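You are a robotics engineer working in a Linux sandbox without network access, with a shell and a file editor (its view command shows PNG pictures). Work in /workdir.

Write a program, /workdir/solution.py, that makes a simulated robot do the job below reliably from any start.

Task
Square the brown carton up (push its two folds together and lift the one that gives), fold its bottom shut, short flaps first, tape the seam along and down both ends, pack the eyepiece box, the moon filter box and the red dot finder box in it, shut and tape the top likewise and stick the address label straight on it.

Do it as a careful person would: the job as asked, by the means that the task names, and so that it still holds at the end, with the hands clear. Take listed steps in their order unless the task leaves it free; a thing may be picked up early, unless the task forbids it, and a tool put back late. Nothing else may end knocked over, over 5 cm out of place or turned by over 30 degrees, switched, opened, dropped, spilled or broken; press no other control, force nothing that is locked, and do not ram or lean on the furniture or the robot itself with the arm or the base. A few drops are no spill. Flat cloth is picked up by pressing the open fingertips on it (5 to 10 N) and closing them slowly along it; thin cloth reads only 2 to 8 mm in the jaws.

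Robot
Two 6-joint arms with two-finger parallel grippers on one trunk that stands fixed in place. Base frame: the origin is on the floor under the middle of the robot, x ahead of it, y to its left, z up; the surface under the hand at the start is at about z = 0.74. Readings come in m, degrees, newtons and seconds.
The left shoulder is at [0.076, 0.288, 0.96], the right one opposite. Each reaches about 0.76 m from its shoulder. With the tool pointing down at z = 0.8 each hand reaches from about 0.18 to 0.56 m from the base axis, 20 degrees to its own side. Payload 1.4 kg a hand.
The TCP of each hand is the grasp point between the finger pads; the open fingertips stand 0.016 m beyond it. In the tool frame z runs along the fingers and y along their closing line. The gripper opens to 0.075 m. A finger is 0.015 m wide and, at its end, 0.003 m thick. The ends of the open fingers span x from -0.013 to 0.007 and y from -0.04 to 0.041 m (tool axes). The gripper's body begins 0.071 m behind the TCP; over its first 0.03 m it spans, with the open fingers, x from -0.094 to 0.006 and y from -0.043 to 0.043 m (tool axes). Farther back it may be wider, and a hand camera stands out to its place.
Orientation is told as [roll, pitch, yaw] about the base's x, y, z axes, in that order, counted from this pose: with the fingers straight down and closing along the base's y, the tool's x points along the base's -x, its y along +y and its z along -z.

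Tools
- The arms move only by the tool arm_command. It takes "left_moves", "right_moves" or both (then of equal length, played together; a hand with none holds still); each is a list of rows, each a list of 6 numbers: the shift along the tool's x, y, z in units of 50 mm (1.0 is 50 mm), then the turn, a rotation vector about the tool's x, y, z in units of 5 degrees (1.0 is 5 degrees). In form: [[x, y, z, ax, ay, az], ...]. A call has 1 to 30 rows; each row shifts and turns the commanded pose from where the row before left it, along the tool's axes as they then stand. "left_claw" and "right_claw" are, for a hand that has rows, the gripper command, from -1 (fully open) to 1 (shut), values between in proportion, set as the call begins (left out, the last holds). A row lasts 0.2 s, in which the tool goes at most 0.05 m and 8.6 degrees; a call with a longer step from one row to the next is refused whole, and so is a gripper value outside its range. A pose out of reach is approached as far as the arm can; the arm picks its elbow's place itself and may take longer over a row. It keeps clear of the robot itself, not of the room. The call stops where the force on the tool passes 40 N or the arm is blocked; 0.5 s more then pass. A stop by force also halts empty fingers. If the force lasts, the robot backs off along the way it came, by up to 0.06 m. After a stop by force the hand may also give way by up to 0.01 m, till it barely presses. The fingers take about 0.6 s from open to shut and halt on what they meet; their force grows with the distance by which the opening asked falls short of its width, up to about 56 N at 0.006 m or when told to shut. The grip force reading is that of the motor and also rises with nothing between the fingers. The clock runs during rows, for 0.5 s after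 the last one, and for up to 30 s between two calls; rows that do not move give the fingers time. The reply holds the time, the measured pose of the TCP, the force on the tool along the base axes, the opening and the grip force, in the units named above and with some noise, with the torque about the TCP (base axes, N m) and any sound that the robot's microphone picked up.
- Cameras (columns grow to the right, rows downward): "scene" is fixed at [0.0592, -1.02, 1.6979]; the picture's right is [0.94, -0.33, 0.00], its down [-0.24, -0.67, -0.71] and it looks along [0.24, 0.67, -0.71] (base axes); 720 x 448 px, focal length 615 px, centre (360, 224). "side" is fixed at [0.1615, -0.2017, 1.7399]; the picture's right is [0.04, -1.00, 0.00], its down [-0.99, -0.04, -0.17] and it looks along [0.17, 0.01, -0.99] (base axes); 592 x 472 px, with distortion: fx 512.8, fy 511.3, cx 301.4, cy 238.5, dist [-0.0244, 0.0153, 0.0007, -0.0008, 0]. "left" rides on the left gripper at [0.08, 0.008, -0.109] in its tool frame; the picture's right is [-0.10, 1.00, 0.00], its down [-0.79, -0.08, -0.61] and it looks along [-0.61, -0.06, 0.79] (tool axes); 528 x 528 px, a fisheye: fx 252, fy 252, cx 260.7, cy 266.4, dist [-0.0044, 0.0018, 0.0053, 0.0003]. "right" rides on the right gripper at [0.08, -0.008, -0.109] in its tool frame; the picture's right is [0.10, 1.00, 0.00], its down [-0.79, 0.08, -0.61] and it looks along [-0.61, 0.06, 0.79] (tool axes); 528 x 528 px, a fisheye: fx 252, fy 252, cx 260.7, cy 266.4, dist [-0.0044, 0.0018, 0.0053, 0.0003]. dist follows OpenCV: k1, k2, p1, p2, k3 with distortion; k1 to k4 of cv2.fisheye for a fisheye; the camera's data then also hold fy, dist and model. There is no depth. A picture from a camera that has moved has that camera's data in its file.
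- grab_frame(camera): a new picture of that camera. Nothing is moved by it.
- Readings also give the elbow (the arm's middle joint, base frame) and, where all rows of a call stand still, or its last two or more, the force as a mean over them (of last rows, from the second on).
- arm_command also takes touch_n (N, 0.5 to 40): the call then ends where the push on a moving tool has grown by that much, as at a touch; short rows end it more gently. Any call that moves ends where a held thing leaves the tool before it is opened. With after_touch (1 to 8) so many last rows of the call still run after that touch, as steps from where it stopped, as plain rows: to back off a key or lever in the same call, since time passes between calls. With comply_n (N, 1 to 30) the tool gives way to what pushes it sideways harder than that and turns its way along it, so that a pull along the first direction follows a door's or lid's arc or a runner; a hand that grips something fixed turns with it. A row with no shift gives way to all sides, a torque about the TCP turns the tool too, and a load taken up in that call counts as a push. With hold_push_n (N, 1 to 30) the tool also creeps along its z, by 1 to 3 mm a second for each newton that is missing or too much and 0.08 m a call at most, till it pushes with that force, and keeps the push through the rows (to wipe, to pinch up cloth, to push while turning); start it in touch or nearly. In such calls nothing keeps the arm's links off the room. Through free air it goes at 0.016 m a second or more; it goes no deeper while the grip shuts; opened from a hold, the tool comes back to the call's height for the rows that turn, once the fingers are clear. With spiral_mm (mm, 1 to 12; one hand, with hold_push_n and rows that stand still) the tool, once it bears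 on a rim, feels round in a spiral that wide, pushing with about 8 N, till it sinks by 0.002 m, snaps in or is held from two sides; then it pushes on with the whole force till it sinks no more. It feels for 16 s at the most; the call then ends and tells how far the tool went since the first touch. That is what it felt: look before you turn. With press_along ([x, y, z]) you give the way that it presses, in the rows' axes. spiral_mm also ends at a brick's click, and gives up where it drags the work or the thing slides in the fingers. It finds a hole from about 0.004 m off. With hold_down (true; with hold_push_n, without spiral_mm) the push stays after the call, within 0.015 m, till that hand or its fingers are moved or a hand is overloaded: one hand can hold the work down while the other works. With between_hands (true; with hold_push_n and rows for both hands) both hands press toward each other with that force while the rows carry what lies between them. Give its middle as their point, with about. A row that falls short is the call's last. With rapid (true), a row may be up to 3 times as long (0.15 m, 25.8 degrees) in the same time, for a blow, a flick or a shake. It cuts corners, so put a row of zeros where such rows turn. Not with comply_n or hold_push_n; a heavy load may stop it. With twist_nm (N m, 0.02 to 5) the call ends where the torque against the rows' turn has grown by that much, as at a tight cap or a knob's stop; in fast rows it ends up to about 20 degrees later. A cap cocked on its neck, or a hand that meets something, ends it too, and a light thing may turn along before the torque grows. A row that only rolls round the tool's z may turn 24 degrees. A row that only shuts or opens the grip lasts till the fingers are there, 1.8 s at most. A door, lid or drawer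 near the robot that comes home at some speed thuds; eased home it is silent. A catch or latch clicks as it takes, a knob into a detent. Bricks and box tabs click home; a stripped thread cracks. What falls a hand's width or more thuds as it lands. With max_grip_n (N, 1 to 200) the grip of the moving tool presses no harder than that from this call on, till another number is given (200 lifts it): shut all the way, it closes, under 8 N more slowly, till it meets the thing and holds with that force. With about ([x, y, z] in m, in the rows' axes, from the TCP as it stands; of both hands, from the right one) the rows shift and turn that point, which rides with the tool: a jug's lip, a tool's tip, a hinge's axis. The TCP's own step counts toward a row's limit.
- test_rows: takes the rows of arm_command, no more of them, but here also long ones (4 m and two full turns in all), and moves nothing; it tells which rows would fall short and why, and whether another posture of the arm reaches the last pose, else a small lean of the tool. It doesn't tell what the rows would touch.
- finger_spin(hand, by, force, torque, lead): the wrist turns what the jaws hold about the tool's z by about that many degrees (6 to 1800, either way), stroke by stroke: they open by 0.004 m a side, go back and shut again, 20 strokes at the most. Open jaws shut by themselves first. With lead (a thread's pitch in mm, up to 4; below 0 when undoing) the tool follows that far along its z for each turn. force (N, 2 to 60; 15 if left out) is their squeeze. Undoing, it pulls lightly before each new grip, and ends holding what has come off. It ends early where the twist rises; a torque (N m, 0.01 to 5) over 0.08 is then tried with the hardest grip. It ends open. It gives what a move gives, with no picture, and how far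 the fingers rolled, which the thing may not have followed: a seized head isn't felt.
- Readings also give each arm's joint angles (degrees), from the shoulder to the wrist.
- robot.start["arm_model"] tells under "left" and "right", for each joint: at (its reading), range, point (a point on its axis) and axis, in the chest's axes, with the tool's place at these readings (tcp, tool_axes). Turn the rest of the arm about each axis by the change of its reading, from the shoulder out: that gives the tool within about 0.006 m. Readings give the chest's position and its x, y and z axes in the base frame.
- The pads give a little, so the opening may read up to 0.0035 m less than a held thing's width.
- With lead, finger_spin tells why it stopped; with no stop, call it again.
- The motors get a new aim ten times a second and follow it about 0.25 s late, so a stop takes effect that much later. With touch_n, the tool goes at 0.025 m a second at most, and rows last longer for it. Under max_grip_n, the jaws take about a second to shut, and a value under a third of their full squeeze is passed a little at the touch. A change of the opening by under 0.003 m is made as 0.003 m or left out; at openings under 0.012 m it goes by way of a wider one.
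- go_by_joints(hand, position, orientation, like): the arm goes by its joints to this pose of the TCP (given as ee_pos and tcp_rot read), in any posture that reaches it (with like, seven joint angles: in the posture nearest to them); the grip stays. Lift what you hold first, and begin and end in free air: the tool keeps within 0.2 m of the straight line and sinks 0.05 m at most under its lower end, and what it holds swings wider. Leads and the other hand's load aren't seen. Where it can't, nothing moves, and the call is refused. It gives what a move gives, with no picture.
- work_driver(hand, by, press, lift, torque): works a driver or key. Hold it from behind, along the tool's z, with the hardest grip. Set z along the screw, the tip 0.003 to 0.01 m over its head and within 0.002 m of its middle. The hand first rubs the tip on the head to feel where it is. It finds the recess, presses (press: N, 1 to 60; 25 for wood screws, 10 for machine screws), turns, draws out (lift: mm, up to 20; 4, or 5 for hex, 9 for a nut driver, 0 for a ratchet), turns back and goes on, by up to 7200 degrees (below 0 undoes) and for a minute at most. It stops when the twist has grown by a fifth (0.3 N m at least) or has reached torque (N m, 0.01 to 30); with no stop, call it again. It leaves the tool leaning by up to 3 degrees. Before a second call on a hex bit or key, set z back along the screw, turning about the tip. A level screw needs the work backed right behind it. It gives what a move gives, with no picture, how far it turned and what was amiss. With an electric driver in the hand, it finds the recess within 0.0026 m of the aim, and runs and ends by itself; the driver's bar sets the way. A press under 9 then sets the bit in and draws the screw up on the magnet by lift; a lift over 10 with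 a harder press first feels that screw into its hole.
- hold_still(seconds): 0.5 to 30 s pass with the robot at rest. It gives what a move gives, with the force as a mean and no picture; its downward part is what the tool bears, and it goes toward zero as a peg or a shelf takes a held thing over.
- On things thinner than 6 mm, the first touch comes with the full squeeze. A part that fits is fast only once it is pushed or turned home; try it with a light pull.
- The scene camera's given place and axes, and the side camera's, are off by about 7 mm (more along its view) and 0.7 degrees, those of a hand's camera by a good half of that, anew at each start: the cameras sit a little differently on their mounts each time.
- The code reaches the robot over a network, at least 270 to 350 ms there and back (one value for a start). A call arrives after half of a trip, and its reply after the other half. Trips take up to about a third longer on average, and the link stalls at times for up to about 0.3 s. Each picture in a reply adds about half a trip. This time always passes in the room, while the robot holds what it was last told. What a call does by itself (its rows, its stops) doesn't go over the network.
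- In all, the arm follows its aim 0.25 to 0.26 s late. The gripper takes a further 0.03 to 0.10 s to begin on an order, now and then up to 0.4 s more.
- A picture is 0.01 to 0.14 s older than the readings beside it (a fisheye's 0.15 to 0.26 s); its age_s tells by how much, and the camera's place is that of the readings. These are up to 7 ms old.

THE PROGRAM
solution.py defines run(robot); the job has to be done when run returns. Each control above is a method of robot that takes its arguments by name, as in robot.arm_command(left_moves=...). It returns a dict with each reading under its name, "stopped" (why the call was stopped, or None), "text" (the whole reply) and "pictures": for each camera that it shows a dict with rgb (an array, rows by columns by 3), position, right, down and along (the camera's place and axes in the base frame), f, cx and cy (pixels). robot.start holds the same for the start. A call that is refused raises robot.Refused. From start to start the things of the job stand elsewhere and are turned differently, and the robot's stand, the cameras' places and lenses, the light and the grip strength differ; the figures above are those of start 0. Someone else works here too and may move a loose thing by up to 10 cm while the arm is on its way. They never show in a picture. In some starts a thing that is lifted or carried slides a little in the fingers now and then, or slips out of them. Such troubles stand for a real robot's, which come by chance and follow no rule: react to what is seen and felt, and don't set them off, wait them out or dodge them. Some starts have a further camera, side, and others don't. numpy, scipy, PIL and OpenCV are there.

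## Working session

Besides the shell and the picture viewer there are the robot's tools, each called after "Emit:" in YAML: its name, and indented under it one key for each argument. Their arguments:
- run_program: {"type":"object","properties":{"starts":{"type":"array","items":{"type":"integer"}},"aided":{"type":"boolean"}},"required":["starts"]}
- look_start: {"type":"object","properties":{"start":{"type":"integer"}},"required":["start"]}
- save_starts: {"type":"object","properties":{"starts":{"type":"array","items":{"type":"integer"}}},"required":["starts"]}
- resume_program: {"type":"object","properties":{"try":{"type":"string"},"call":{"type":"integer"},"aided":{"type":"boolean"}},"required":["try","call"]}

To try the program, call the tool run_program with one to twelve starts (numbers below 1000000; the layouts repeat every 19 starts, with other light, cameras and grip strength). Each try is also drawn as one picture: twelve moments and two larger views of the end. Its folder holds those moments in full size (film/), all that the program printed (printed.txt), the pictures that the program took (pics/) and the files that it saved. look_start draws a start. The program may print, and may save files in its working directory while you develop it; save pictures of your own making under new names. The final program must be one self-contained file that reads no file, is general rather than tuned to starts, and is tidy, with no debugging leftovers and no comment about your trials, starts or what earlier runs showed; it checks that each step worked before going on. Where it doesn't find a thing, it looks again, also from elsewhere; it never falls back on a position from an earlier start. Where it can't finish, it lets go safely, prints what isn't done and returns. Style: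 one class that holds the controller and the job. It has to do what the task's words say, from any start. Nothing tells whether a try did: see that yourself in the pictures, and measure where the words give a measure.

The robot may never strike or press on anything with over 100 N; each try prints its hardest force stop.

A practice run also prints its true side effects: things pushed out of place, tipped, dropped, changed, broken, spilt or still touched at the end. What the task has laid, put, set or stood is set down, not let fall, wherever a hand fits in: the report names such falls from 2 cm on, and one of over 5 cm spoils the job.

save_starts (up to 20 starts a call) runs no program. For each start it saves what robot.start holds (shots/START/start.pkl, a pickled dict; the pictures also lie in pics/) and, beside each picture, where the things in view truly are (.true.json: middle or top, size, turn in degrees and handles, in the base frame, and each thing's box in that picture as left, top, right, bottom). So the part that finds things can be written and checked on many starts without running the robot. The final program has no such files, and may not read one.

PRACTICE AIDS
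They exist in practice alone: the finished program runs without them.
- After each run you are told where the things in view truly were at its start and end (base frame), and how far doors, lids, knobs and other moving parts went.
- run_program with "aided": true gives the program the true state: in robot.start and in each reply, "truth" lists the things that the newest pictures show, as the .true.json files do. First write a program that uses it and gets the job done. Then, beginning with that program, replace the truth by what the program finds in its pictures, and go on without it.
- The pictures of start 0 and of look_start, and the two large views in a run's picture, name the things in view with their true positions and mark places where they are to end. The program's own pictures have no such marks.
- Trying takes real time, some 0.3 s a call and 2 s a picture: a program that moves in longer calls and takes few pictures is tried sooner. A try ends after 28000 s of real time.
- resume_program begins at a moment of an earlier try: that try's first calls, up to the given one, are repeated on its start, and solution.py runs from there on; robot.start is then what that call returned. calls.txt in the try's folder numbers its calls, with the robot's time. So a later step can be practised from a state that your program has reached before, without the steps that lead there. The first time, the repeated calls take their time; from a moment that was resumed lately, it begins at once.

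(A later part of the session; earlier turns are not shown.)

```bash
cd /workdir; cat src/d_planning.py src/e_strokes.py
```

```text
# ---------------------------------------------------------------- planning

ZERO = np.zeros(3)
JOINT_TRAVEL = vec(0.45, 0.4, 0.3, 0.33, 0.33, 0.3)
FEASIBLE = 30

# The point to be at. With a way, the fingertips lead along it; work holds the boxes of the thing being worked on.
Step = namedtuple("Step", "point way force twist work", defaults=(None, ZERO, np.eye(3), ()))


def orientations(step, spins):
    """Orientations of the tool, evenly spread between straight down and level."""
    return np.concatenate([turn(heading(azimuth), lean) @ turn(Z, np.arange(0, 360, 360 / spins)) @ TOOL_DOWN
                           for lean in np.arange(0, 89, step)
                           for azimuth in np.linspace(0, 360, max(1, int(360 * sin(lean) / step)), endpoint=False)])


ANY = orientations(9, 24)
ANY_LEAN = np.degrees(np.arccos(np.minimum(-ANY[:, 2, 2], 1)))


def apart(axes, other):
    """The angle between orientations."""
    return np.degrees(np.arccos(np.clip(((axes * other).sum((-1, -2)) - 1) / 2, -1, 1)))


def clearance(spheres, boxes):
    """The gap from each of an arm's spheres to the boxes. The last eight, above the elbow, can only meet the other arm."""
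    centres, radii = spheres
    gaps = distance(centres, boxes) - radii
    gaps[..., -8:] = 1
    return gaps


def between_spheres(own, other):
    """For each of the own spheres the gap to the nearest of the others."""
    (a, own_radii), (b, other_radii) = own, other
    a, b = np.float32(a), np.float32(b)
    squares = (a * a).sum(-1)[..., None] + (b * b).sum(-1)[..., None, :] - 2 * a @ np.swapaxes(b, -1, -2)
    return (np.sqrt(np.abs(squares)) - np.float32(other_radii)).min(-1) - own_radii


class Hand:
    """A hand with its opening and what it holds: a thing, given in the tool's frame, of some weight."""

    def __init__(self, name, calibration, width=0.0, held=None, weight=0.0):
        self.name, self.calibration, self.width, self.held, self.weight = name, calibration, width, held, weight
        self.tool = hand_spheres(name, width)
        if held:
            points = Outline(held, 0.03).of(held)[:, 0]
            self.tool = np.vstack([self.tool, np.c_[points, np.full(len(points), 0.002)]])

    def set(self, width, held=None, weight=0.0):
        return Hand(self.name, self.calibration, width, held, weight)

    def spheres(self, joints):
        return arm_spheres(self.name, joints, self.tool)

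    def order(self, joints):
        """The readings to ask for, so that the joints truly stand so under the load."""
        if self.held:
            arm = forward(self.name, joints)
            joints = joints + levers(arm, arm.tcp + arm.axes @ self.held.centre) @ Z * self.weight / JOINT_STIFFNESS
        return joints - self.calibration.offsets(self.name)


class Reach:
    """A hand that is to pass through steps, in one of the orientations offered, with a point of its tool."""

    def __init__(self, hand, steps, offered, dislike=0, at=ZERO, berth=0.012):
        self.hand, self.steps, self.offered, self.at, self.berth = hand, steps, offered, at, berth
        self.dislike = dislike + np.zeros(len(offered))
        self.axes, self.bias, self.cost = offered[0] if len(offered) == 1 else None, ZERO, np.inf

    def prefer(self, joints):
        """Prefers the orientations in which the first step is a short way from these joint angles."""
        way = norm((self.joints(self.steps[0], self.offered)[0] - joints) * JOINT_TRAVEL)
        self.dislike = self.dislike + np.nan_to_num(way / 0.6) ** 2

    def shun(self, failed):
        """Dislikes the orientations near those of reaches in which this hand has failed."""
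        for reach in failed:
            self.dislike = self.dislike + 6 * np.exp(-(apart(self.offered, reach.axes) / 25) ** 2) * (reach.hand.name == self.hand.name)

    def working_point(self, step, axes):
        return axes @ self.at if step.way is None else fingertip(axes, step.way, self.hand.width)

    def joints(self, step, axes=None):
        """The joint angles at the step, and those from which the soft joints give way to them under its force."""
        axes, point = step.twist @ (self.axes if axes is None else axes), step.point + self.bias
        joints = inverse(self.hand.name, point - self.working_point(step, axes), axes)
        return joints, joints + levers(forward(self.hand.name, joints), point) @ step.force / JOINT_STIFFNESS

    def strain(self):
        """What each orientation costs by dislike, by nearness to the joints' limits and by giving way."""
        cost, fit = np.full(len(self.offered), np.inf), np.flatnonzero(self.dislike < FEASIBLE)
        room, lag = np.full(len(fit), 90.0), np.zeros(len(fit))
        for step in self.steps:
            joints, pushing = self.joints(step, self.offered[fit])
            order = self.hand.order(pushing)
            room = np.minimum(room, np.minimum(leeway(self.hand.order(joints)), leeway(order) + 3))
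            lag = np.maximum(lag, norm(forward(self.hand.name, order).tcp - forward(self.hand.name, joints).tcp))
            fit, room, lag = fit[room > 4], room[room > 4], lag[room > 4]
        cost[fit] = self.dislike[fit] + (np.maximum(18 - room, 0) / 6) ** 2 + (np.maximum(lag - 0.085, 0) / 0.022) ** 2
        return cost

    def crowding(self, axes, boxes, others):
        """By how much the hand comes too near to the boxes, the work and the other arm, for each orientation."""
        worst = np.zeros(len(axes))
        for i in range(max(len(places) for places in [self.steps] + others)):
            step = self.steps[min(i, len(self.steps) - 1)]
            spheres = self.hand.spheres(self.joints(step, axes)[0])
            berth = np.clip(0.13 * norm(spheres[0] - step.point) - 0.003, -0.003, self.berth)
            berth[..., -17:] = np.minimum(berth[..., -17:], 0.012)
            lack = berth - clearance(spheres, boxes + list(step.work))
            for places in others:
                lack = np.maximum(lack, self.berth - between_spheres(spheres, places[min(i, len(places) - 1)]))
            worst = np.maximum(worst, lack.max(-1))
        return worst

    def choose(self, strain, boxes, others):
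        order, best = np.argsort(strain), (FEASIBLE, None)
        for chunk in np.split(order, [8, 32, *range(96, len(order), 128)]):
            chunk = chunk[strain[chunk] < best[0] - 0.05]
            if len(chunk):
                cost = strain[chunk] + (self.crowding(self.offered[chunk], boxes, others) / 0.003) ** 2
                best = min(best, (cost.min(), self.offered[chunk[cost.argmin()]]), key=lambda pair: pair[0])
        return best


def plan(reaches, boxes, parked=()):
    """Gives each reach its orientation and returns the cost, which is infinite if they cannot be done."""
    strains, least = {reach: reach.strain() for reach in reaches}, np.inf
    for order in itertools.permutations(reaches):
        others, choices = [[spheres] for spheres in parked], {}
        for reach in order:
            cost, axes = reach.choose(strains[reach], boxes, others)
            if axes is None:
                break
            choices[reach] = cost, axes
            others.append([reach.hand.spheres(reach.joints(step, axes)[0]) for step in reach.steps])
        if not choices:
            break
        if len(choices) == len(reaches) and sum(cost for cost, _ in choices.values()) < least:
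            least = sum(cost for cost, _ in choices.values())
            for reach in reaches:
                reach.cost, reach.axes = choices[reach]
    return least


def resampled(path, count):
    lengths = np.r_[0, np.cumsum(norm(np.diff(path, axis=0) * JOINT_TRAVEL) + 1e-9)]
    return np.transpose([np.interp(np.linspace(0, lengths[-1], count), lengths, joint) for joint in np.transpose(path)])


def route(hand, start, goal, boxes, other, berth):
    """Joint angles that lead the hand through free air from start to goal, or None."""
    def gaps(joints):
        spheres = hand.spheres(joints)
        return spheres[0], np.minimum(clearance(spheres, boxes), between_spheres(spheres, other))

    def free(joints):
        centres, gap = gaps(joints)
        needed = np.min([0.1 * norm(centres - place) + room - 0.004 for place, room in ends], 0)
        return (gap > np.minimum(needed, berth)).all(-1)

    ends, nodes, chance = [gaps(start), gaps(goal)], [], np.random.default_rng(0)
    for arm in (forward(hand.name, start), forward(hand.name, goal)):
        for back, up in ((0.04, 0), (0.09, 0), (0, 0.05), (0, 0.11), (0, 0.18), (0.05, 0.05), (0.07, 0.12)):
            nodes.append(inverse(hand.name, arm.tcp - back * arm.axes[:, 2] + up * Z, arm.axes))
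    high = [nodes[3], nodes[10], start, goal, inverse(hand.name, vec(0.3, 0.3 * SIDE[hand.name], 1.05), TOOL_DOWN)]
    high = np.array([node for node in high if np.isfinite(node).all()])
    scatter = chance.dirichlet(np.full(len(high), 0.5), 120) @ high + chance.normal(0, 0.2, (120, 6))
    nodes = np.vstack([nodes, scatter])
    nodes = nodes[leeway(hand.order(nodes)) > 3]
    nodes = np.vstack([start, goal, nodes[free(nodes)][:60]])
    lengths, checked = norm((nodes[:, None] - nodes) * JOINT_TRAVEL) + 0.03, set()
    while len(checked) < 400:
        before, path = dijkstra(lengths, indices=1, return_predecessors=True)[1], [0]
        if before[0] < 0:
            break
        while path[-1] != 1:
            path.append(before[path[-1]])
        for edge in zip(path, path[1:]):
            if edge not in checked:
                checked.add(edge)
                if not free(np.linspace(*nodes[list(edge)], int(lengths[edge] / 0.018) + 2)).all():
                    lengths[edge] = lengths[edge[::-1]] = np.inf
                    break
        else:
            return nodes[path]
    return None


# ---------------------------------------------------------------- what the hands do to the carton

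CORNER, FLAPS = 6, 7
FAR, LEFT_END, NEAR, RIGHT_END = range(4)
ENDS = LEFT_END, RIGHT_END
GROUND, OVERLAP = TABLE + PLY, 0.032
STANDING, RESTING = TABLE + HINGE[0] + FLAP, TABLE + LID


def lying(carton, corner):
    """The carton on its long wall, with that wall where it is and the next one at this angle."""
    def rise(angle):
        return WIDTH / 2 * (heading(carton.yaw) * cos(angle) + Z * sin(angle))

    return carton.changed([0, 1, 2, CORNER], [*(carton.centre + rise(corner) - rise(carton.state[CORNER])), corner])


def folds(carton):
    """The middles of the fold that stays on the table and of the opposite one, which rises."""
    diagonal = carton.axes @ (LENGTH / 2 * X + WIDTH / 2 * heading(carton.state[CORNER]))
    return carton.centre - diagonal, carton.centre + diagonal


def flaps_at(carton, flaps, angle):
    return carton.changed([FLAPS + flap for flap in flaps], angle)


def leaning(about, angles, axes):
    """Each of the orientations, turned by each of the angles."""
    return (turn(about, np.array(angles, float))[:, None] @ axes).reshape(-1, 3, 3)


BOTH_WAYS = leaning(Z, (0, 180), TOOL_DOWN)


def dragging(hands, carton, target):
    """Two fingertips press on the flat carton and draw it to the target."""
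    reaches = []
    for name, along in ((LEFT, -0.1), (RIGHT, 0.11)):
        start, end = (each.centre + along * heading(each.yaw) + 0.005 * Z for each in (carton, target))
        steps = [Step(start + 0.03 * Z, -Z), Step(start, -Z), Step(start, -Z, -6 * Z),
                 Step(end, -Z, -6 * Z + 2 * unit(end - start)), Step(end, -Z), Step(end + 0.03 * Z, -Z)]
        reaches.append(Reach(hands[name].set(0), steps, ANY, ((1 + ANY[:, 2, 2]) / 0.15) ** 2))
    return reaches


def squaring(hands, carton, slant=-7):
    """One fingertip on the table pushes the low fold; the other, at a slant, pushes the opposite fold towards it and lifts it."""
    along, across, start = heading(carton.yaw), heading(carton.yaw + 90), carton.state[CORNER]
    steps, slanted = {}, turn(across, (slant - 6) * (start < 15))
    for name, fold, way in zip(HANDS, folds(carton) - vec(PLY, 0.008)[:, None] * Z, (along, -along)):
        steps[name] = [Step(fold - 0.013 * way + 0.025 * Z, -Z), Step(fold - 0.013 * way, -Z, -2.5 * Z)]
    steps[LEFT] += [steps[LEFT][1], steps[LEFT][1]._replace(force=3 * along - 2.5 * Z)]
    steps[RIGHT] += [Step(fold + shift * along + 0.001 * Z, -Z) for shift in (0.013, -0.013 - OVERLAP)]
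    for corner, push, shift, lean in ((2, 12, 0, 0), (5, 14, 0, 0), (6.5, 22, 0, 0), (7, 27, 0, 0), (12, 25, 0, 0), (22, 18, 0, 0),
                                      (32, 13, 0, 0), (45, 10, 0, 0), (60, 6, 0, 0), (72, 4, 0, 0), (83, 3, 0, 2),
                                      (83, 3, 0.001, 4), (86, 3, 0.07, 15), (100, 3, 0.1, 24), (114, 3, 0.1, 26)):
        low, high = folds(lying(carton, max(corner, start))) + shift * along
        push = min(push, 500 / start) * unit(high - low)
        steps[LEFT].append(Step(low + 0.014 * Z, along, push * (X + Y), turn(across, -lean)) if shift else
                           Step(low, along, push - 2 * Z, turn(across, -lean)))
        steps[RIGHT].append(Step(high - 0.008 * Z, -along, 0.4 * Z - push))
    steps[RIGHT][:9] = [step._replace(twist=slanted) for step in steps[RIGHT][:9]]
    pitches, reaches = np.arange(-16, 17, 4), []
    for name, lean in ((LEFT, -30), (RIGHT, 6)):
        offered = leaning(along, pitches, turn(across, lean) @ turn(Z, carton.yaw + 90) @ BOTH_WAYS)
        reaches.append(Reach(hands[name].set(0), steps[name], offered, np.repeat(pitches / 8, 2) ** 2, berth=0.008))
    return reaches


def overbending(hands, carton):
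    """The fingers' slanted back takes the upper fold far past square; the other hand keeps the carton from sliding."""
    along, across, low, start = heading(carton.yaw), heading(carton.yaw + 90), folds(carton)[0], carton.state[CORNER]
    stop, presser = [], []
    for corner, gap, force, lean, back, lift in (
            (start, 0.025, 0, 20, 0.02, 0.025), (start, 0.003, 0, 20, 0.01, 0), (start, 0, 1.5, 20, 0, 0),
            (max(start + 9, 80), 0, 3, 10, 0, 0), (95, 0, 4, 0, 0, 0), (110, 0, 5, -18, 0, 0), (110, 0, 5, -24, 0.02, 0.012),
            (112, 0, 5, -26, 0.14, 0.12), (125, 0, 6, -26, 0.15, 0.13), (138, 0, 6, -26, 0.15, 0.13),
            (115, 0, 1, -24, 0.15, 0.13), (90, 0.005, 0, -20, 0.15, 0.13), (80, 0.03, 0, -20, 0.15, 0.13)):
        bent, twist = lying(carton, corner), turn(across, lean)
        way = twist @ unit(-0.9 * along - Z)
        stop.append(Step(low - back * along + lift * Z, along, (force / 2 * along - 2 * Z) * (back == 0), work=bent.boxes))
        presser.append(Step(folds(bent)[1] - (PLY + gap) * way, None, force * way, twist))
    square_on, angles = turn(Z, carton.yaw) @ BOTH_WAYS[1], range(-24, 25, 6)
    offered = leaning(along, angles, leaning(Z, angles, square_on))
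    return [Reach(hands[LEFT].set(0), stop, ANY, berth=0.004),
            Reach(hands[RIGHT].set(0), presser, offered, (apart(offered, square_on) / 12) ** 2, vec(-0.035, 0, -0.004))]


def between(start, end, share):
    return start.changed(slice(6), start.state[:6] + share * (end.state[:6] - start.state[:6]))


def raising(start, end, bend):
    """The poses in which the carton is taken from lying to standing, at first with its upper flap bent out a little."""
    poses = []
    for share in np.linspace(0, 1, 7)[1:]:
        carton = between(start, end, share)
        roll = carton.state[5]
        poses.append(carton.changed(2, TABLE + (end.centre[2] - TABLE) * cos(roll) + (start.centre[2] - TABLE) * sin(roll) + 0.008))
    return [flaps_at(start, [NEAR], -bend), *poses, end]


def laying(start, end):
    """The poses in which the carton, tilted onto one of its open flaps, is drawn along and then rolled over that flap."""
    def on_foot(share, roll, lift=0.0):
        pose = between(start, end, share).changed(5, roll)
        return pose.changed(slice(3), (1 - share) * feet[0] + share * feet[1] - pose.axes @ foot + lift * Z)

    foot = vec(0, -WIDTH / 2 - PLY, STANDING - TABLE)
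    feet = [(carton.centre + carton.axes @ foot) * (X + Y) + TABLE * Z for carton in (start, end)]
    return [on_foot(*pose) for pose in ((0, 180), (0.15, 170), (0.55, 164), (1, 160), (1, 150, -0.002), (1, 138, -0.003),
                                        (1, 126, -0.003), (1, 113), (1, 100), (1, 90))]


def pinching(hand, cartons, flap, aside):
    """A hand takes a long flap by its free edge, holds it while the carton passes through these poses, and leaves."""
    def step(carton, out):
        centre, _, axes = carton.boxes[4 + flap]
        return Step(centre + axes @ vec(aside, 0, out), twist=axes * vec(1, -1, 1), work=carton.boxes)

    steps = [step(cartons[0], 0.065), *(step(carton, 0.018) for carton in cartons), step(cartons[-1], 0.065)]
    reach = Reach(hand.set(0.045), steps, leaning(Y, range(-77, 78, 7), BOTH_WAYS))
    wrist = np.degrees(reach.joints(steps[1], reach.offered)[0][:, 4])
    reach.dislike += np.nan_to_num(np.maximum(abs(wrist - 90) - 45, 0) / 10) ** 2
    return reach


def waiting(hand, work=()):
    """A hand that keeps out of the way on its own side."""
    return Reach(hand, [Step(vec(0.33, 0.33 * SIDE[hand.name] - 0.07, 1.03), work=work)], ANY, 1 + ANY[:, 2, 2], berth=0.03)


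def squeezing(hands, cartons, pivot, follow):
    """Two fingertips take the carton by its short walls, between which it is free to swing, and carry it along."""
    reaches = []
    for name in HANDS:
        side, steps, dislike = np.sign(cartons[0].axes[1, 0]) * SIDE[name], [], 0
        for carton, gap, push in [(cartons[0], 0.025, 0), (cartons[0], 0, 0), *((each, 0, 6.5) for each in cartons), (cartons[-1], 0.025, 0)]:
            centre, _, axes = carton.boxes[LEFT_END if side > 0 else RIGHT_END]
            inward, twist = axes[:, 1], turn(Z, follow * wrapped(carton.yaw - cartons[0].yaw))
            face = centre + axes @ vec(side * pivot[1], -PLY / 2, pivot[2])
            steps.append(Step(face - gap * inward, inward, push * (0.1 * Z - side * carton.axes[:, 0]), twist,
                              [Box(face + 0.1 * inward, vec(0.17 if pivot.any() else 0.09, 0.1, 0.17), axes)]))
            slant = np.abs(inward @ twist @ ANY)  # Only a corner of the fingertip lets the carton swing.
            dislike = np.maximum(dislike, (np.maximum(vec(0.25, 0.4, 0.6) - slant, 0) ** 2).sum(1) / (0.08 if pivot.any() else 0.2) ** 2)
        reaches.append(Reach(hands[name].set(0), steps, ANY, dislike))
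    return reaches


class Fold(Reach):
    """A fingertip that folds an upper flap from where it stands to a goal. Open jaws push with a pad, which does not slip."""

    def __init__(self, hand, carton, flap, goal, radius, aside=0.0):
        self.carton, self.flap, self.goal, self.radius, self.aside = carton, flap, goal, radius, aside
        self.start, self.out, self.effort = carton.state[FLAPS + flap], -carton.boxes[flap].axes[:, 1], 0.0
        steps = [self.step(self.start, 0.014, 0.028), self.step(self.start, 0.012)]
        steps += [self.step(angle) for angle in np.linspace(self.start + 15, goal, 5)]
        dislike = 0
        if hand.width:
            askew, lean = np.abs(np.cross(self.out, Z) @ ANY)[:, 1], -(self.out @ ANY)[:, 2]
            dislike = (askew / 0.25) ** 2 + ((lean - 0.35) / 0.12) ** 2 + (np.maximum(ANY_LEAN - 50, 0) / 8) ** 2
        super().__init__(hand, steps, ANY, dislike, berth=0.008)

    def step(self, angle, gap=0.0, beyond=0.0):
        boxes = flaps_at(self.carton, [self.flap], angle).boxes
        centre, _, axes = boxes[4 + self.flap]
        point = centre + axes @ vec(self.aside, PLY / 2 + gap, self.radius + beyond - FLAP / 2)
        force = np.interp(angle, (0, 15, 45, 80), (0.5, 6.5, 6, 3.5)) if self.start < 20 else 2.5
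        force = -(force + self.effort) * (gap == 0) * (axes[:, 1] + np.interp(angle, (15, 50), (0.3, 0)) * Z)
        return Step(point, -axes[:, 1], force, turn(axes[:, 0], np.interp(angle, (100, 150), (0, -16))), boxes)

    def working_point(self, step, axes):
        outward = axes[..., 1] * np.sign(axes[..., 1] @ self.out)[..., None]
        return fingertip(axes, step.way) + outward * (self.hand.width / 2 + 0.002 * (self.hand.width > 0))

    def angle(self, point):
        """The flap's angle when the fingertip is at the point."""
        centre, _, axes = flaps_at(self.carton, [self.flap], 0).boxes[4 + self.flap]
        _, out, up = (point - centre) @ axes + vec(0, PLY / 2, FLAP / 2)
        return np.degrees(np.arctan2(-out, up) + PLY / self.radius)


class Brace(Reach):
    """A fingertip across the carton from a fold, which takes that fold's push."""

    def __init__(self, hand, fold):
        opposite, self.fold = (fold.flap + 2) % 4, fold
        centre, _, axes = fold.carton.boxes[opposite]
        self.point = centre + axes @ vec(fold.aside, -PLY / 2, 0.07 if fold.carton.state[FLAPS + opposite] < 10 else 0.038)
        super().__init__(hand, [self.step(0, 0.016, 0.028), self.step(0, 0.012), self.step(20)], ANY, berth=0.008)

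    def step(self, angle, gap=0.0, beyond=0.0):
        way, pushing = self.fold.out, self.fold.step(angle, gap)
        return Step(self.point - gap * way + beyond * Z, way, -way * dot(pushing.force, way), work=pushing.work)


def folding(hands, carton, pusher, flap):
    """One hand folds a flap and the other braces the carton, so that their pushes cancel but for a twist towards square."""
    aside = np.clip(0.0008 * (90 - carton.state[CORNER]), -0.007, 0.007) * (flap in ENDS)
    fold = Fold(hands[pusher].set(0.03), carton, flap, 98 if flap in ENDS else 90, 0.06, aside)
    return [fold, Brace(hands[OTHER[pusher]].set(0), fold)]


def overfolding(hands, carton):
    """The two hands take both short flaps so far in that they spring back to level."""
    return [Fold(hands[name].set(0), carton, flap, 152, 0.053) for name, flap in zip(HANDS, ENDS)]


# ---------------------------------------------------------------- what the hands do with the tape gun and the goods

GUN_WEIGHT, HANDLE, GUN_OPENING, ROLLER_RADIUS = 4.5, 0.022, 0.056, 0.012
HOVER, PINCH = 0.012, vec(0, 0.016 - LABEL[1] / 2, 0)
TAPING_GRIP = vec(-0.05, -0.018, -0.005), turn(Y, -10) @ BOTH_WAYS[1]
TURNING_GRIP = vec(-0.085, -0.018, -0.005), BOTH_WAYS[0]
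FLOOR = TABLE + 0.009
STOWAGE = {"red dot finder box": (-0.027, 0.011, FLOOR), "eyepiece box": (0.024, 0.023, FLOOR),
           "moon filter box": (0, 0.026, FLOOR + 0.044)}
STOWING_GRIPS = (0, 0.024), (8, 0.022), (13, 0.017), (17, 0.013)
END, TOP = LENGTH / 2 + PLY + ROLLER_RADIUS, LID + ROLLER_RADIUS


def in_tool(thing, tcp, axes):
    return thing.posed((thing.centre - tcp) @ axes, axes.T @ thing.axes)


def taking(hand, things, grip):
    """Down to the grip (a place and an orientation in the thing's frame) on the thing in each of these poses."""
    steps = [Step(thing.centre + thing.axes @ grip[0] + up * Z, twist=thing.axes, work=thing.boxes) for thing in things for up in (0.06, 0)]
    return Reach(hand, steps, grip[1][None], berth=0.008)


def placing(hand, things):
    """The held thing through these poses."""
    return Reach(hand, [Step(thing.centre, twist=thing.axes) for thing in things], hand.held.axes.T[None], at=hand.held.centre, berth=0.008)


def raised(thing, height):
    return thing.changed(2, thing.centre[2] + height)


def roller_step(carton, along, up, tilt, push=0.0, press=0.0):
    """The gun's roller along the seam from the middle and above the top; the gun leans forward by the tilt."""
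    seam, level = heading(carton.yaw), turn(Z, carton.yaw)
    return Step(carton.centre + along * seam + (TOP + up) * Z, None, push * seam - press * Z,
                level @ turn(Y, tilt) @ np.column_stack([-Z, -X, Y]))


def taping(hands, carton):
    """The gun's way up the first end and on, with the other hand on both flaps; then the rest, with it beside the seam."""
    def rolling(*steps):
        return Reach(gun, [roller_step(carton, *step) for step in steps], held.axes.T[None], at=held.centre + held.axes @ ROLLER)

    def holding(along, across, force, way=-Z):
        point = carton.centre + level @ vec(along, across, LID)
        return [Step(point + 0.075 * Z, way), Step(point + 0.007 * Z, way, -0.5 * force * Z), Step(point, way, -force * Z, work=shut)]

    level, shut = turn(Z, carton.yaw), flaps_at(carton, range(4), 90).boxes
    held = hands[RIGHT].held or in_tool(Thing(gun_parts, ZERO), *TAPING_GRIP)
    gun = hands[RIGHT].set(HANDLE, held, GUN_WEIGHT)
    gun.tool = np.vstack([gun.tool, [*(held.centre + held.axes @ BUTT), 0.036]])  # The robot keeps wide of its other arm.
    ready = holding(0.065, -0.1, 0)[0]
    return ([rolling((-END - 0.025, 0.015, -10), (-END - 0.025, -0.07, -10), (-END, -0.07, -10, 7), (-END, -0.047, -10, 7, -2),
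                     (-END, -0.024, -10, 7, -2), (-END, -0.018, -10, 1.5), (0.02 - END, 0.001, -10, 0.3),
                     (0.024 - END, 0, -10, 0.5, 6), (-0.05, 0, -4, 0.7, 7)),
             Reach(hands[LEFT].set(0.072), holding(0.055, 0, 14, None), leaning(level[:, 1], range(-60, 61, 6), level @ BOTH_WAYS),
                   at=vec(-0.003, 0, TIP + 0.003))],
            [rolling((-0.05, 0, -4, 1, 7), (0, 0, 15, 1, 7), (0.04, 0, 30, 1, 7), (0.075, 0, 42, 1, 7),
                     (END - ROLLER_RADIUS - 0.005, 0, 42, 0, 6), (END, -0.026, 49), (END, -0.026, 49, -6.5, 1), (END, -0.076, 49, -6.5, 2),
                     (END, -0.07, 32, -4), (END, -0.065, 22, -4), (END + 0.025, -0.055, 36)),
             Reach(hands[LEFT].set(0), [ready] * 3 + holding(0.065, -0.05, 16), ANY)])


def box_grip(box, lean, inset):
    """A grip on the upper sides of a box, this far from the end that is on the side of the hand's camera."""
    size = box.state[6:]
    return vec(0, size[1] / 2 - inset, size[2] / 2 + 0.004 + 0.0002 * max(lean, 0)), turn(X, lean) @ np.column_stack([Y, X, -Z])


def stowing(hand, carton, side, along, across, floor):
    """Ways to lower the held box across the carton, with the camera outside on that side, each after what it costs."""
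    size, yaw = hand.held.state[6:], carton.yaw + 90 - 90 * side * np.sign(hand.held.axes[0, 1])
    for tilt in range(-21, 22, 6):
        z = floor + size[2] / 2 * cos(tilt) + size[0] / 2 * abs(sin(tilt))
        poses = [hand.held.changed(slice(6), (*(carton.centre + carton.axes @ vec(along, side * across * share, 0))[:2], height,
                                              yaw, tilt + more * np.sign(tilt), 0))
                 for share, height, more in ((0.3, 0.975, 15), (1, 0.87, 6), (1, z + HOVER + 0.007 * (floor == FLOOR), 0))]
        yield (tilt / 12) ** 2, placing(hand, poses)


def far_side(carton):
    """The long side of the carton that faces away from the left arm."""
    return np.sign(carton.axes[:, 1] @ (carton.centre - vec(0.06, 0.3, 0)))


def label_grip(azimuth, flip):
    """An orientation, in the label's axes, of jaws that close on its faces."""
    return turn(Z, azimuth) @ turn(Y, flip) @ np.column_stack([-X, Z, Y])


def by_free_end(hand, label, grip, places, pitches, work=()):
    """Fingers at places (back, up) from the label's free end, which they bend up by one of the pitches."""
    steps = [Step(label.centre + label.axes @ (PINCH - back * grip[:, 2] + up * Z), twist=label.axes, work=work) for back, up in places]
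    return Reach(hand, steps, leaning(X, -pitches, grip), ((pitches - pitches[0]) / 25) ** 2, TIP * Z, 0.008)


def peeling(hand, feeder, grip):
    return by_free_end(hand.set(0.036), feeder, grip, ((0.04, 0), (0, 0), (0.002, 0.022), (0.025, 0.1)), np.arange(10, 46, 5), feeder.boxes[1:])


def labelling(hand, label, grip):
    """Fingers that lay the label down, its far end first, and draw back from it."""
    return by_free_end(hand.set(0), label, grip, ((-0.005, 0.11), (-0.005, 0.05), (-0.002, 0.028), (0, 0.016), (0.035, 0.018), (0.06, 0.06)),
                       np.arange(20, 46, 5))


def pressing(hand, label, places, force):
    """Open fingertips that press on the label at each of the places along it."""
    steps = []
    for along in places:
        point = label.centre + along * label.axes[:, 1]
        steps += [Step(point + 0.018 * Z), Step(point, force=-force * Z), Step(point + 0.018 * Z)]
    offered = leaning(label.axes[:, 0], range(-48, 49, 6), turn(Z, label.yaw + 90) @ BOTH_WAYS)
    return Reach(hand.set(0.04), steps, offered, ((1 + offered[:, 2, 2]) / 0.2) ** 2, vec(-0.003, 0, TIP))
```

```bash
cd /workdir; cat src/f_control.py
```

```text
# ---------------------------------------------------------------- the controller and the job

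FAST, STEADY, GENTLE = 0.24, 0.09, 0.045
FLEX = 0.0006  # By so much for each newton the fingertips stay behind their reading.
JOINT_FRICTION = np.radians([0.22, 0.55, 0.55, 0.45, 0.4, 0.4])
SURVEY = (((0.33, 0.2, 1.02), (0, -10, 0)), ((0.42, 0.25, 0.96), (0, 0, 0)), ((0.4, 0.15, 1.0), (-40, -20, 0)),
          ((0.38, 0.1, 1.0), (-30, -15, 20)), ((0.4, 0.1, 1.0), (-85, -45, 0)))
SIDES = {LEFT: vec(-0.3, 1, 1.1), RIGHT: vec(0.1, -1, 1.1)}
OTHER_SIDES = {LEFT: vec(-0.6, 0.5, 1.3), RIGHT: vec(-0.7, -0.6, 1.2)}

Load = namedtuple("Load", "name hand origin opening")


class Unfinished(Exception):
    """A step that could not be done."""


class Job:
    def __init__(self, robot):
        self.robot, self.reading = robot, robot.start
        self.calibration = Calibration()
        self.hands = {name: Hand(name, self.calibration, OPEN) for name in HANDS}
        self.aim = {name: self.read_joints(name) for name in HANDS}
        self.play = {name: np.zeros(6) for name in HANDS}
        self.things = {name: Thing(parts, (0.15, 0.41, TABLE)) for name, parts in (("table", table_parts), ("wall", wall_parts))}
        self.sounds, self.astray, self.load, self.gun_home = "", set(), None, None
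        self.begun, self.failed = (), ()
        self.scene_eye = vec(*robot.start["pictures"]["scene"]["position"])

    # ------------------------------------------------------------ moving

    def call(self, control, **arguments):
        try:
            reply = getattr(self.robot, control)(**arguments)
        except self.robot.Refused as refusal:
            raise Unfinished(f"the robot refused {control}: {refusal}") from refusal
        self.reading, self.sounds = {**self.reading, **reply}, self.sounds + reply.get("heard", "")
        return reply

    def read_joints(self, name):
        axes = Rotation.from_euler("xyz", self.reading[f"{name}_tcp_rot"], degrees=True).as_matrix() @ TOOL_DOWN
        return inverse(name, vec(*self.reading[f"{name}_ee_pos"]), axes)

    def joints(self, name):
        return self.read_joints(name) + self.calibration.offsets(name)

    def arm(self, name):
        return forward(name, self.joints(name))

    def spheres(self, name):
        return self.hands[name].spheres(self.joints(name))

    def boxes(self, *but):
        return TRUNK + [box for name, thing in self.things.items() if name not in but for box in thing.boxes]

    def move(self, paths, speed=FAST, rest=0, **options):
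        """Leads the tools straight from one set of joint angles to the next. Returns whether nothing stopped them."""
        if not all(np.isfinite(path).all() for path in paths.values()):
            raise Unfinished("a place is out of reach")
        poses, aims = {}, {}
        for name, path in paths.items():
            aims[name] = [self.aim[name]]
            for order in self.hands[name].order(np.array(path)):
                change = order - aims[name][-1] + self.play[name]
                self.play[name] = np.clip(self.play[name] + 2 * change, -JOINT_FRICTION, JOINT_FRICTION)
                aims[name].append(order + self.play[name])
            poses[name] = forward(name, np.array(aims[name]))
        spin = min(42, 15 + 150 * speed)
        times = np.max([np.maximum(norm(np.diff(arm.tcp, axis=0)) / speed, apart(arm.axes[1:], arm.axes[:-1]) / spin)
                        for arm in poses.values()], 0)
        times = np.r_[0, np.cumsum(times + 1e-6)]
        ticks = np.r_[np.linspace(0, times[-1], int(times[-1] / 0.2) + 2), [times[-1]] * rest]
        rows = {}
        for name, arm in poses.items():
            tcp, axes = interp1d(times, arm.tcp, axis=0)(ticks), Slerp(times, Rotation.from_matrix(arm.axes))(ticks)
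            rows[name] = np.hstack([axes[:-1].inv().apply(np.diff(tcp, axis=0)) / 0.05,
                                    (axes[:-1].inv() * axes[1:]).as_rotvec(degrees=True) / 5])
            self.aim[name] = aims[name][-1]
        for first in range(0, len(ticks) - 1, 30):
            moves = {f"{name}_moves": rows[name][first:first + 30].tolist() for name in paths}
            claws = {f"{name}_claw": 1 if self.hands[name].held else 1 - 2 * self.hands[name].width / OPEN for name in paths}
            reply = self.call("arm_command", **moves, **claws, **options)
            ended = reply["stopped"] or "out of reach" in reply["text"]
            if ended:
                self.astray.update(HANDS if reply["stopped"] else paths)
                self.aim.update({name: self.read_joints(name) for name in (HANDS if reply["stopped"] else paths)})
            self.check_hold()
            if ended:
                return False
        return True

    def check_hold(self):
        """Ends the step if the load has slipped out of the fingers, and notes that it lies somewhere below them."""
        if self.load and self.reading[f"{self.load.hand}_grip_width"] < self.hands[self.load.hand].width - 0.008:
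            (name, hand, origin, opening), self.load = self.load, None
            arm = self.arm(hand)
            self.things[name] = origin.changed(slice(2), (arm.tcp + arm.axes @ self.hands[hand].held.centre)[:2])
            self.hands[hand] = self.hands[hand].set(opening)
            raise Unfinished(f"the {name} slipped out of the fingers")

    def routes(self, goals):
        """Moves that bring the hands to their goals through free air: together if they can, else one by one."""
        boxes = self.boxes()
        for berth, order in itertools.product((0.025, 0.008), itertools.permutations(goals)):
            now, paths = {name: self.joints(name) for name in HANDS}, {}
            for name in order:
                other = OTHER[name]
                path = route(self.hands[name], now[name], goals[name], boxes, self.hands[other].spheres(now[other]), berth)
                if path is None:
                    break
                paths[name], now[name] = resampled(path, 30), goals[name]
            else:
                if len(paths) == 2:
                    gaps = between_spheres(*(self.hands[name].spheres(path) for name, path in paths.items())).min(1)
                    if gaps.min() > min(0.03, gaps[0] - 0.003, gaps[-1] - 0.003):
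                        return [paths]
                return [{name: path} for name, path in paths.items()]
        raise Unfinished("no free way was found for the hands")

    def travel(self, goals, rest=0):
        for _ in range(3):
            if all(self.move({name: path[1:] for name, path in paths.items()}, rest=rest) for paths in self.routes(goals)):
                for name in self.astray & set(goals):  # After a stop the commanded pose is known only roughly.
                    self.astray.remove(name)
                    aim = forward(name, self.aim[name])
                    angles = Rotation.from_matrix(aim.axes @ TOOL_DOWN).as_euler("xyz", degrees=True)
                    self.call("go_by_joints", hand=name, position=aim.tcp.tolist(), orientation=angles.tolist())
                return
        raise Unfinished("the hands were stopped on their way")

    def plan(self, *reaches, but=(), beside=False):
        """Plans the reaches among all things but the named ones and, if asked, beside the other hand as it stands."""
        parked = [self.spheres(OTHER[reaches[0].hand.name])] if beside else []
        for reach in reaches:
            reach.prefer(self.joints(reach.hand.name))
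            reach.shun(self.failed)
        return plan(reaches, self.boxes(*but), parked)

    def approach(self, reaches, rest=0):
        """Brings the hands of planned reaches to their first steps."""
        if any(reach.axes is None for reach in reaches):
            raise Unfinished("the hands cannot get at the work")
        self.hands.update({reach.hand.name: reach.hand for reach in reaches})
        self.travel({reach.hand.name: reach.joints(reach.steps[0])[0] for reach in reaches}, rest)

    def begin(self, *reaches):
        """Begins a piece of work, and keeps its reaches in mind in case it fails."""
        self.approach(reaches)
        self.begun = reaches

    def where(self, reach, step):
        """Where the point is that the hand is to bring to the step."""
        arm = self.arm(reach.hand.name)
        return arm.tcp + reach.working_point(step, arm.axes)

    def follow(self, steps, speed=GENTLE, gain=0.0, rest=0, **options):
        """Takes each reach through its steps; with a gain, makes up for that share of the miss from then on."""
        done = self.move({reach.hand.name: [reach.joints(step)[1] for step in path] for reach, path in steps.items()},
                         speed, rest, **options)
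        for reach, path in steps.items():
            reach.bias = np.clip(reach.bias + np.dot(gain, path[-1].point - self.where(reach, path[-1])), -0.03, 0.03)
        return done

    def settle(self, steps, speed=GENTLE, within=0.0025):
        """Brings each reach exactly to its step in free air."""
        for _ in range(3):
            self.follow({reach: [step] for reach, step in steps.items()}, speed, gain=0.8)
            if all(norm(step.point - self.where(reach, step)) < within for reach, step in steps.items()):
                return

    def feel(self, steps, speed=0.035):
        """Presses on each step's place and, along the force, takes where the hand comes to rest for that place."""
        self.follow({reach: [step] for reach, step in steps.items()}, speed)
        for reach, step in steps.items():
            way = unit(step.force)
            reach.bias = reach.bias + way * dot(self.where(reach, step) - step.point - reach.bias, way)

    def withdraw(self, shifts, speed=0.12):
        """Shifts hands from where they are, with no push left in them."""
        goals = {name: inverse(name, self.arm(name).tcp + shift, self.arm(name).axes) for name, shift in shifts.items()}
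        for _ in range(2):
            if self.move({name: [goal] for name, goal in goals.items() if np.isfinite(goal).all()}, speed):
                return

    def carry_on(self, reaches, first, last=None, speed=GENTLE, **options):
        return self.follow({reach: reach.steps[first:last] for reach in reaches}, speed, **options)

    # ------------------------------------------------------------ looking

    def view(self, camera):
        picture = self.call("grab_frame", camera=camera)["pictures"][camera]
        view = View(camera, picture, self.read_joints(camera) if camera in HANDS else None)
        view.readings = {name: (self.hands[name], self.read_joints(name)) for name in HANDS}
        return view

    def sight(self, views):
        sight = Sight(views, self.calibration)
        for view in sight.views:
            spheres = [hand.spheres(joints + self.calibration.offsets(name)) for name, (hand, joints) in view.readings.items()]
            view.mask(*(np.concatenate(column) for column in zip(*spheres)))
        return sight

    def face(self, target, sides, away):
        """Turns the hands' cameras to the target, as nearly as can be from the given sides."""
        at, reaches = vec(0.04, 0, away), []
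        for name, side in sides.items():
            toward = ANY @ unit(vec(0.08, 0, -0.109) - at)
            reaches.append(Reach(self.hands[name], [Step(target)], ANY, 12 * (1 - toward @ unit(side)), at, 0.03))
            reaches[-1].prefer(self.joints(name))
        line = Rotation.align_vectors([self.scene_eye - target], [X])[0].as_matrix()
        parked = [self.spheres(name) for name in HANDS if name not in sides]
        for clear in ([Box(target + 0.3 * line[:, 0], vec(0.3, 0.04, 0.04), line)], []):
            if plan(reaches, self.boxes() + clear, parked) < FEASIBLE:
                self.approach(reaches, rest=1)
                return

    def look(self, target, sides=SIDES, away=0.21):
        self.face(target, sides, away)
        return self.glance(sides)

    def glance(self, names=HANDS):
        return self.sight([self.view(camera) for camera in (*names, "scene")])

    def find_things(self, sight):
        """Each thing as the pictures show it, with the share of its outline that was found."""
        found = {name: self.find_box(sight, name) for name in GOODS}
        red = sight.spot("red", 0.03, (0.15, -0.7, 0.79), (0.7, -0.25, 0.79))
        for name, guess, spans in (
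                ("board", Thing(solid, found["moon filter box"][0].centre * (X + Y) + (TABLE + BOARD[2] / 2) * Z,
                                found["eyepiece box"][0].yaw, shape=BOARD), (0.016, 0.016, 10)),
                ("gun", Thing(gun_parts, (red[0] + 0.03, red[1], TABLE + 0.029), colour="red"), (0.11, 0.06, 30)),
                ("feeder", Thing(feeder_parts, (0.55, 0.18, TABLE + 0.075), -90, colour="white"), (0.15, 0.18, 45)),
                ("sign", Thing(sign_parts, (0.65, -0.15, TABLE), colour="white"), (0.15, 0.2, 0)),
                ("carton", Thing(carton_parts, (0.42, -0.2, GROUND + 0.0026), -80, 0, 90, [2] + [0] * 8), (0.15, 0.15, 30))):
            found[name] = sight.locate([guess], spans, others=[box for thing, _ in found.values() for box in thing.boxes])
        return found

    @staticmethod
    def find_box(sight, name):
        size, colour = GOODS[name]
        z = TABLE + BOARD[2] + size[2] / 2
        place = sight.spot(colour, 0.02, (0.15, -0.15, z), (0.65, 0.5, z))
        return sight.locate([Thing(solid, place, shape=size, colour=colour)], (0.016, 0.016, 90), count=2)

    def find_table(self, sight):
        """Finds the table's front edge and its end at the wall, which lie at about the same distances from the card."""
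        table = Thing(table_parts, self.things["sign"].centre + vec(-0.385, 0.64, 0))
        for index in (0, 1):
            table = sight.scan(table, index, table.state[index] + np.arange(-0.06, 0.06, 0.004), self.boxes("table", "wall"))
        self.things.update(table=table, wall=Thing(wall_parts, table.centre))

    def survey(self):
        """Looks at the table from several places, finds all things and calibrates the arms by what they saw."""
        for shift in (ZERO, vec(-0.04, 0.03, 0.04)):
            views = []
            for position, (yaw, pitch, roll) in SURVEY:
                self.travel({name: inverse(name, (position + shift) * vec(1, side, 1) + 0.07 * (side - 1) * Y,
                                           turn(Z, side * yaw) @ turn(Y, pitch) @ turn(X, side * roll) @ TOOL_DOWN)
                             for name, side in SIDE.items()}, rest=1)
                views += [self.view(name) for name in HANDS]
            for name in HANDS:
                self.calibration.learn_mounting([view for view in views if view.name == name])
            sight = self.sight(views + [self.view("scene")])
            sight.tie()
            found = self.find_things(sight)
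            things, scores = sight.fit([thing for thing, _ in found.values()], [ON_TABLE] * len(found),
                                       reaches=(8, 6, 4, 3, 2, 2), keep=True)
            if min(scores) > 0.4:
                sight.teach(self.calibration)
                self.things.update(zip(found, things))
                self.find_table(sight)
                return
        raise Unfinished("not all things were found on the table")

    def find_carton(self, sight, guesses, spans, scans):
        others, lies, opened = self.boxes("carton", "table"), guesses[0].state[5] > 0, len(guesses) > 1 or guesses[0].state[CORNER] > 15
        spread = np.r_[ON_TABLE + (0, 0, 0.005 * (lies and opened), 0), 0, 0, 5 * opened, [0 if lies else 3] * 8]
        carton, score = sight.locate(guesses, spans, spread, others, 5 if len(guesses) > 1 else 2)
        if scans:
            for index, values in scans:
                carton = sight.scan(carton, index, values, others)
            (carton,), (score,) = sight.fit([carton], [spread], others)
        if lies:
            corner = np.clip(carton.state[CORNER], 2, 135)
            carton = carton.changed([2, CORNER], (GROUND + WIDTH / 2 * sin(corner), corner))
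        return carton, score

    def track(self, *guesses, scans=(), instead=None, sides=SIDES, away=0.21):
        """Finds the carton near one of the guesses, or else as it is instead; scans holds (index, values) for unsure angles."""
        self.carton = guesses[0]
        for spans, sides in (((0.035, 0.035, 10), sides), ((0.16, 0.16, 35), OTHER_SIDES)):
            sight = self.look(guesses[0].centre + 0.03 * Z, sides, away)
            found = [self.find_carton(sight, guesses, spans, scans)] + ([self.find_carton(sight, [instead], spans, ())] if instead else [])
            carton, score = max(found, key=lambda pair: pair[1])
            if score > 0.48:
                self.carton = carton
                return sight
        raise Unfinished("the carton was lost from sight")

    def find(self, name, hand):
        """Finds a loose thing anew: near where it was, or else anywhere around."""
        thing, others = self.things[name], self.boxes(name, "table")
        for sides, spans, least in (({hand: SIDES[hand]}, (0.02, 0.02, 10), 0.45), (OTHER_SIDES, (0.13, 0.13, 90), 0.33)):
            spread = ON_TABLE + (0, 0, 0.004 * (name in GOODS and len(sides) > 1), 0)
            found, score = self.look(thing.centre, sides, 0.17).locate([thing], spans, spread, others)
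            if score > least:
                self.things[name] = found
                return
        raise Unfinished(f"the {name} was lost from sight")

    def stayed(self, name, hand):
        """Whether a thing is still where it was, as the hand above it sees."""
        thing, sight, others = self.things[name], self.glance([hand]), self.boxes(name, "table")
        for spans, least in (((0.007, 0.007, 0), 0.45), ((0.11, 0.11, 15), 0.25)):
            found, score = sight.locate([thing], spans, others=others, count=2)
            if score > least:
                return norm(found.centre - thing.centre) < 0.012
        return False

    @property
    def carton(self):
        return self.things["carton"]

    @carton.setter
    def carton(self, carton):
        self.things["carton"] = carton
```

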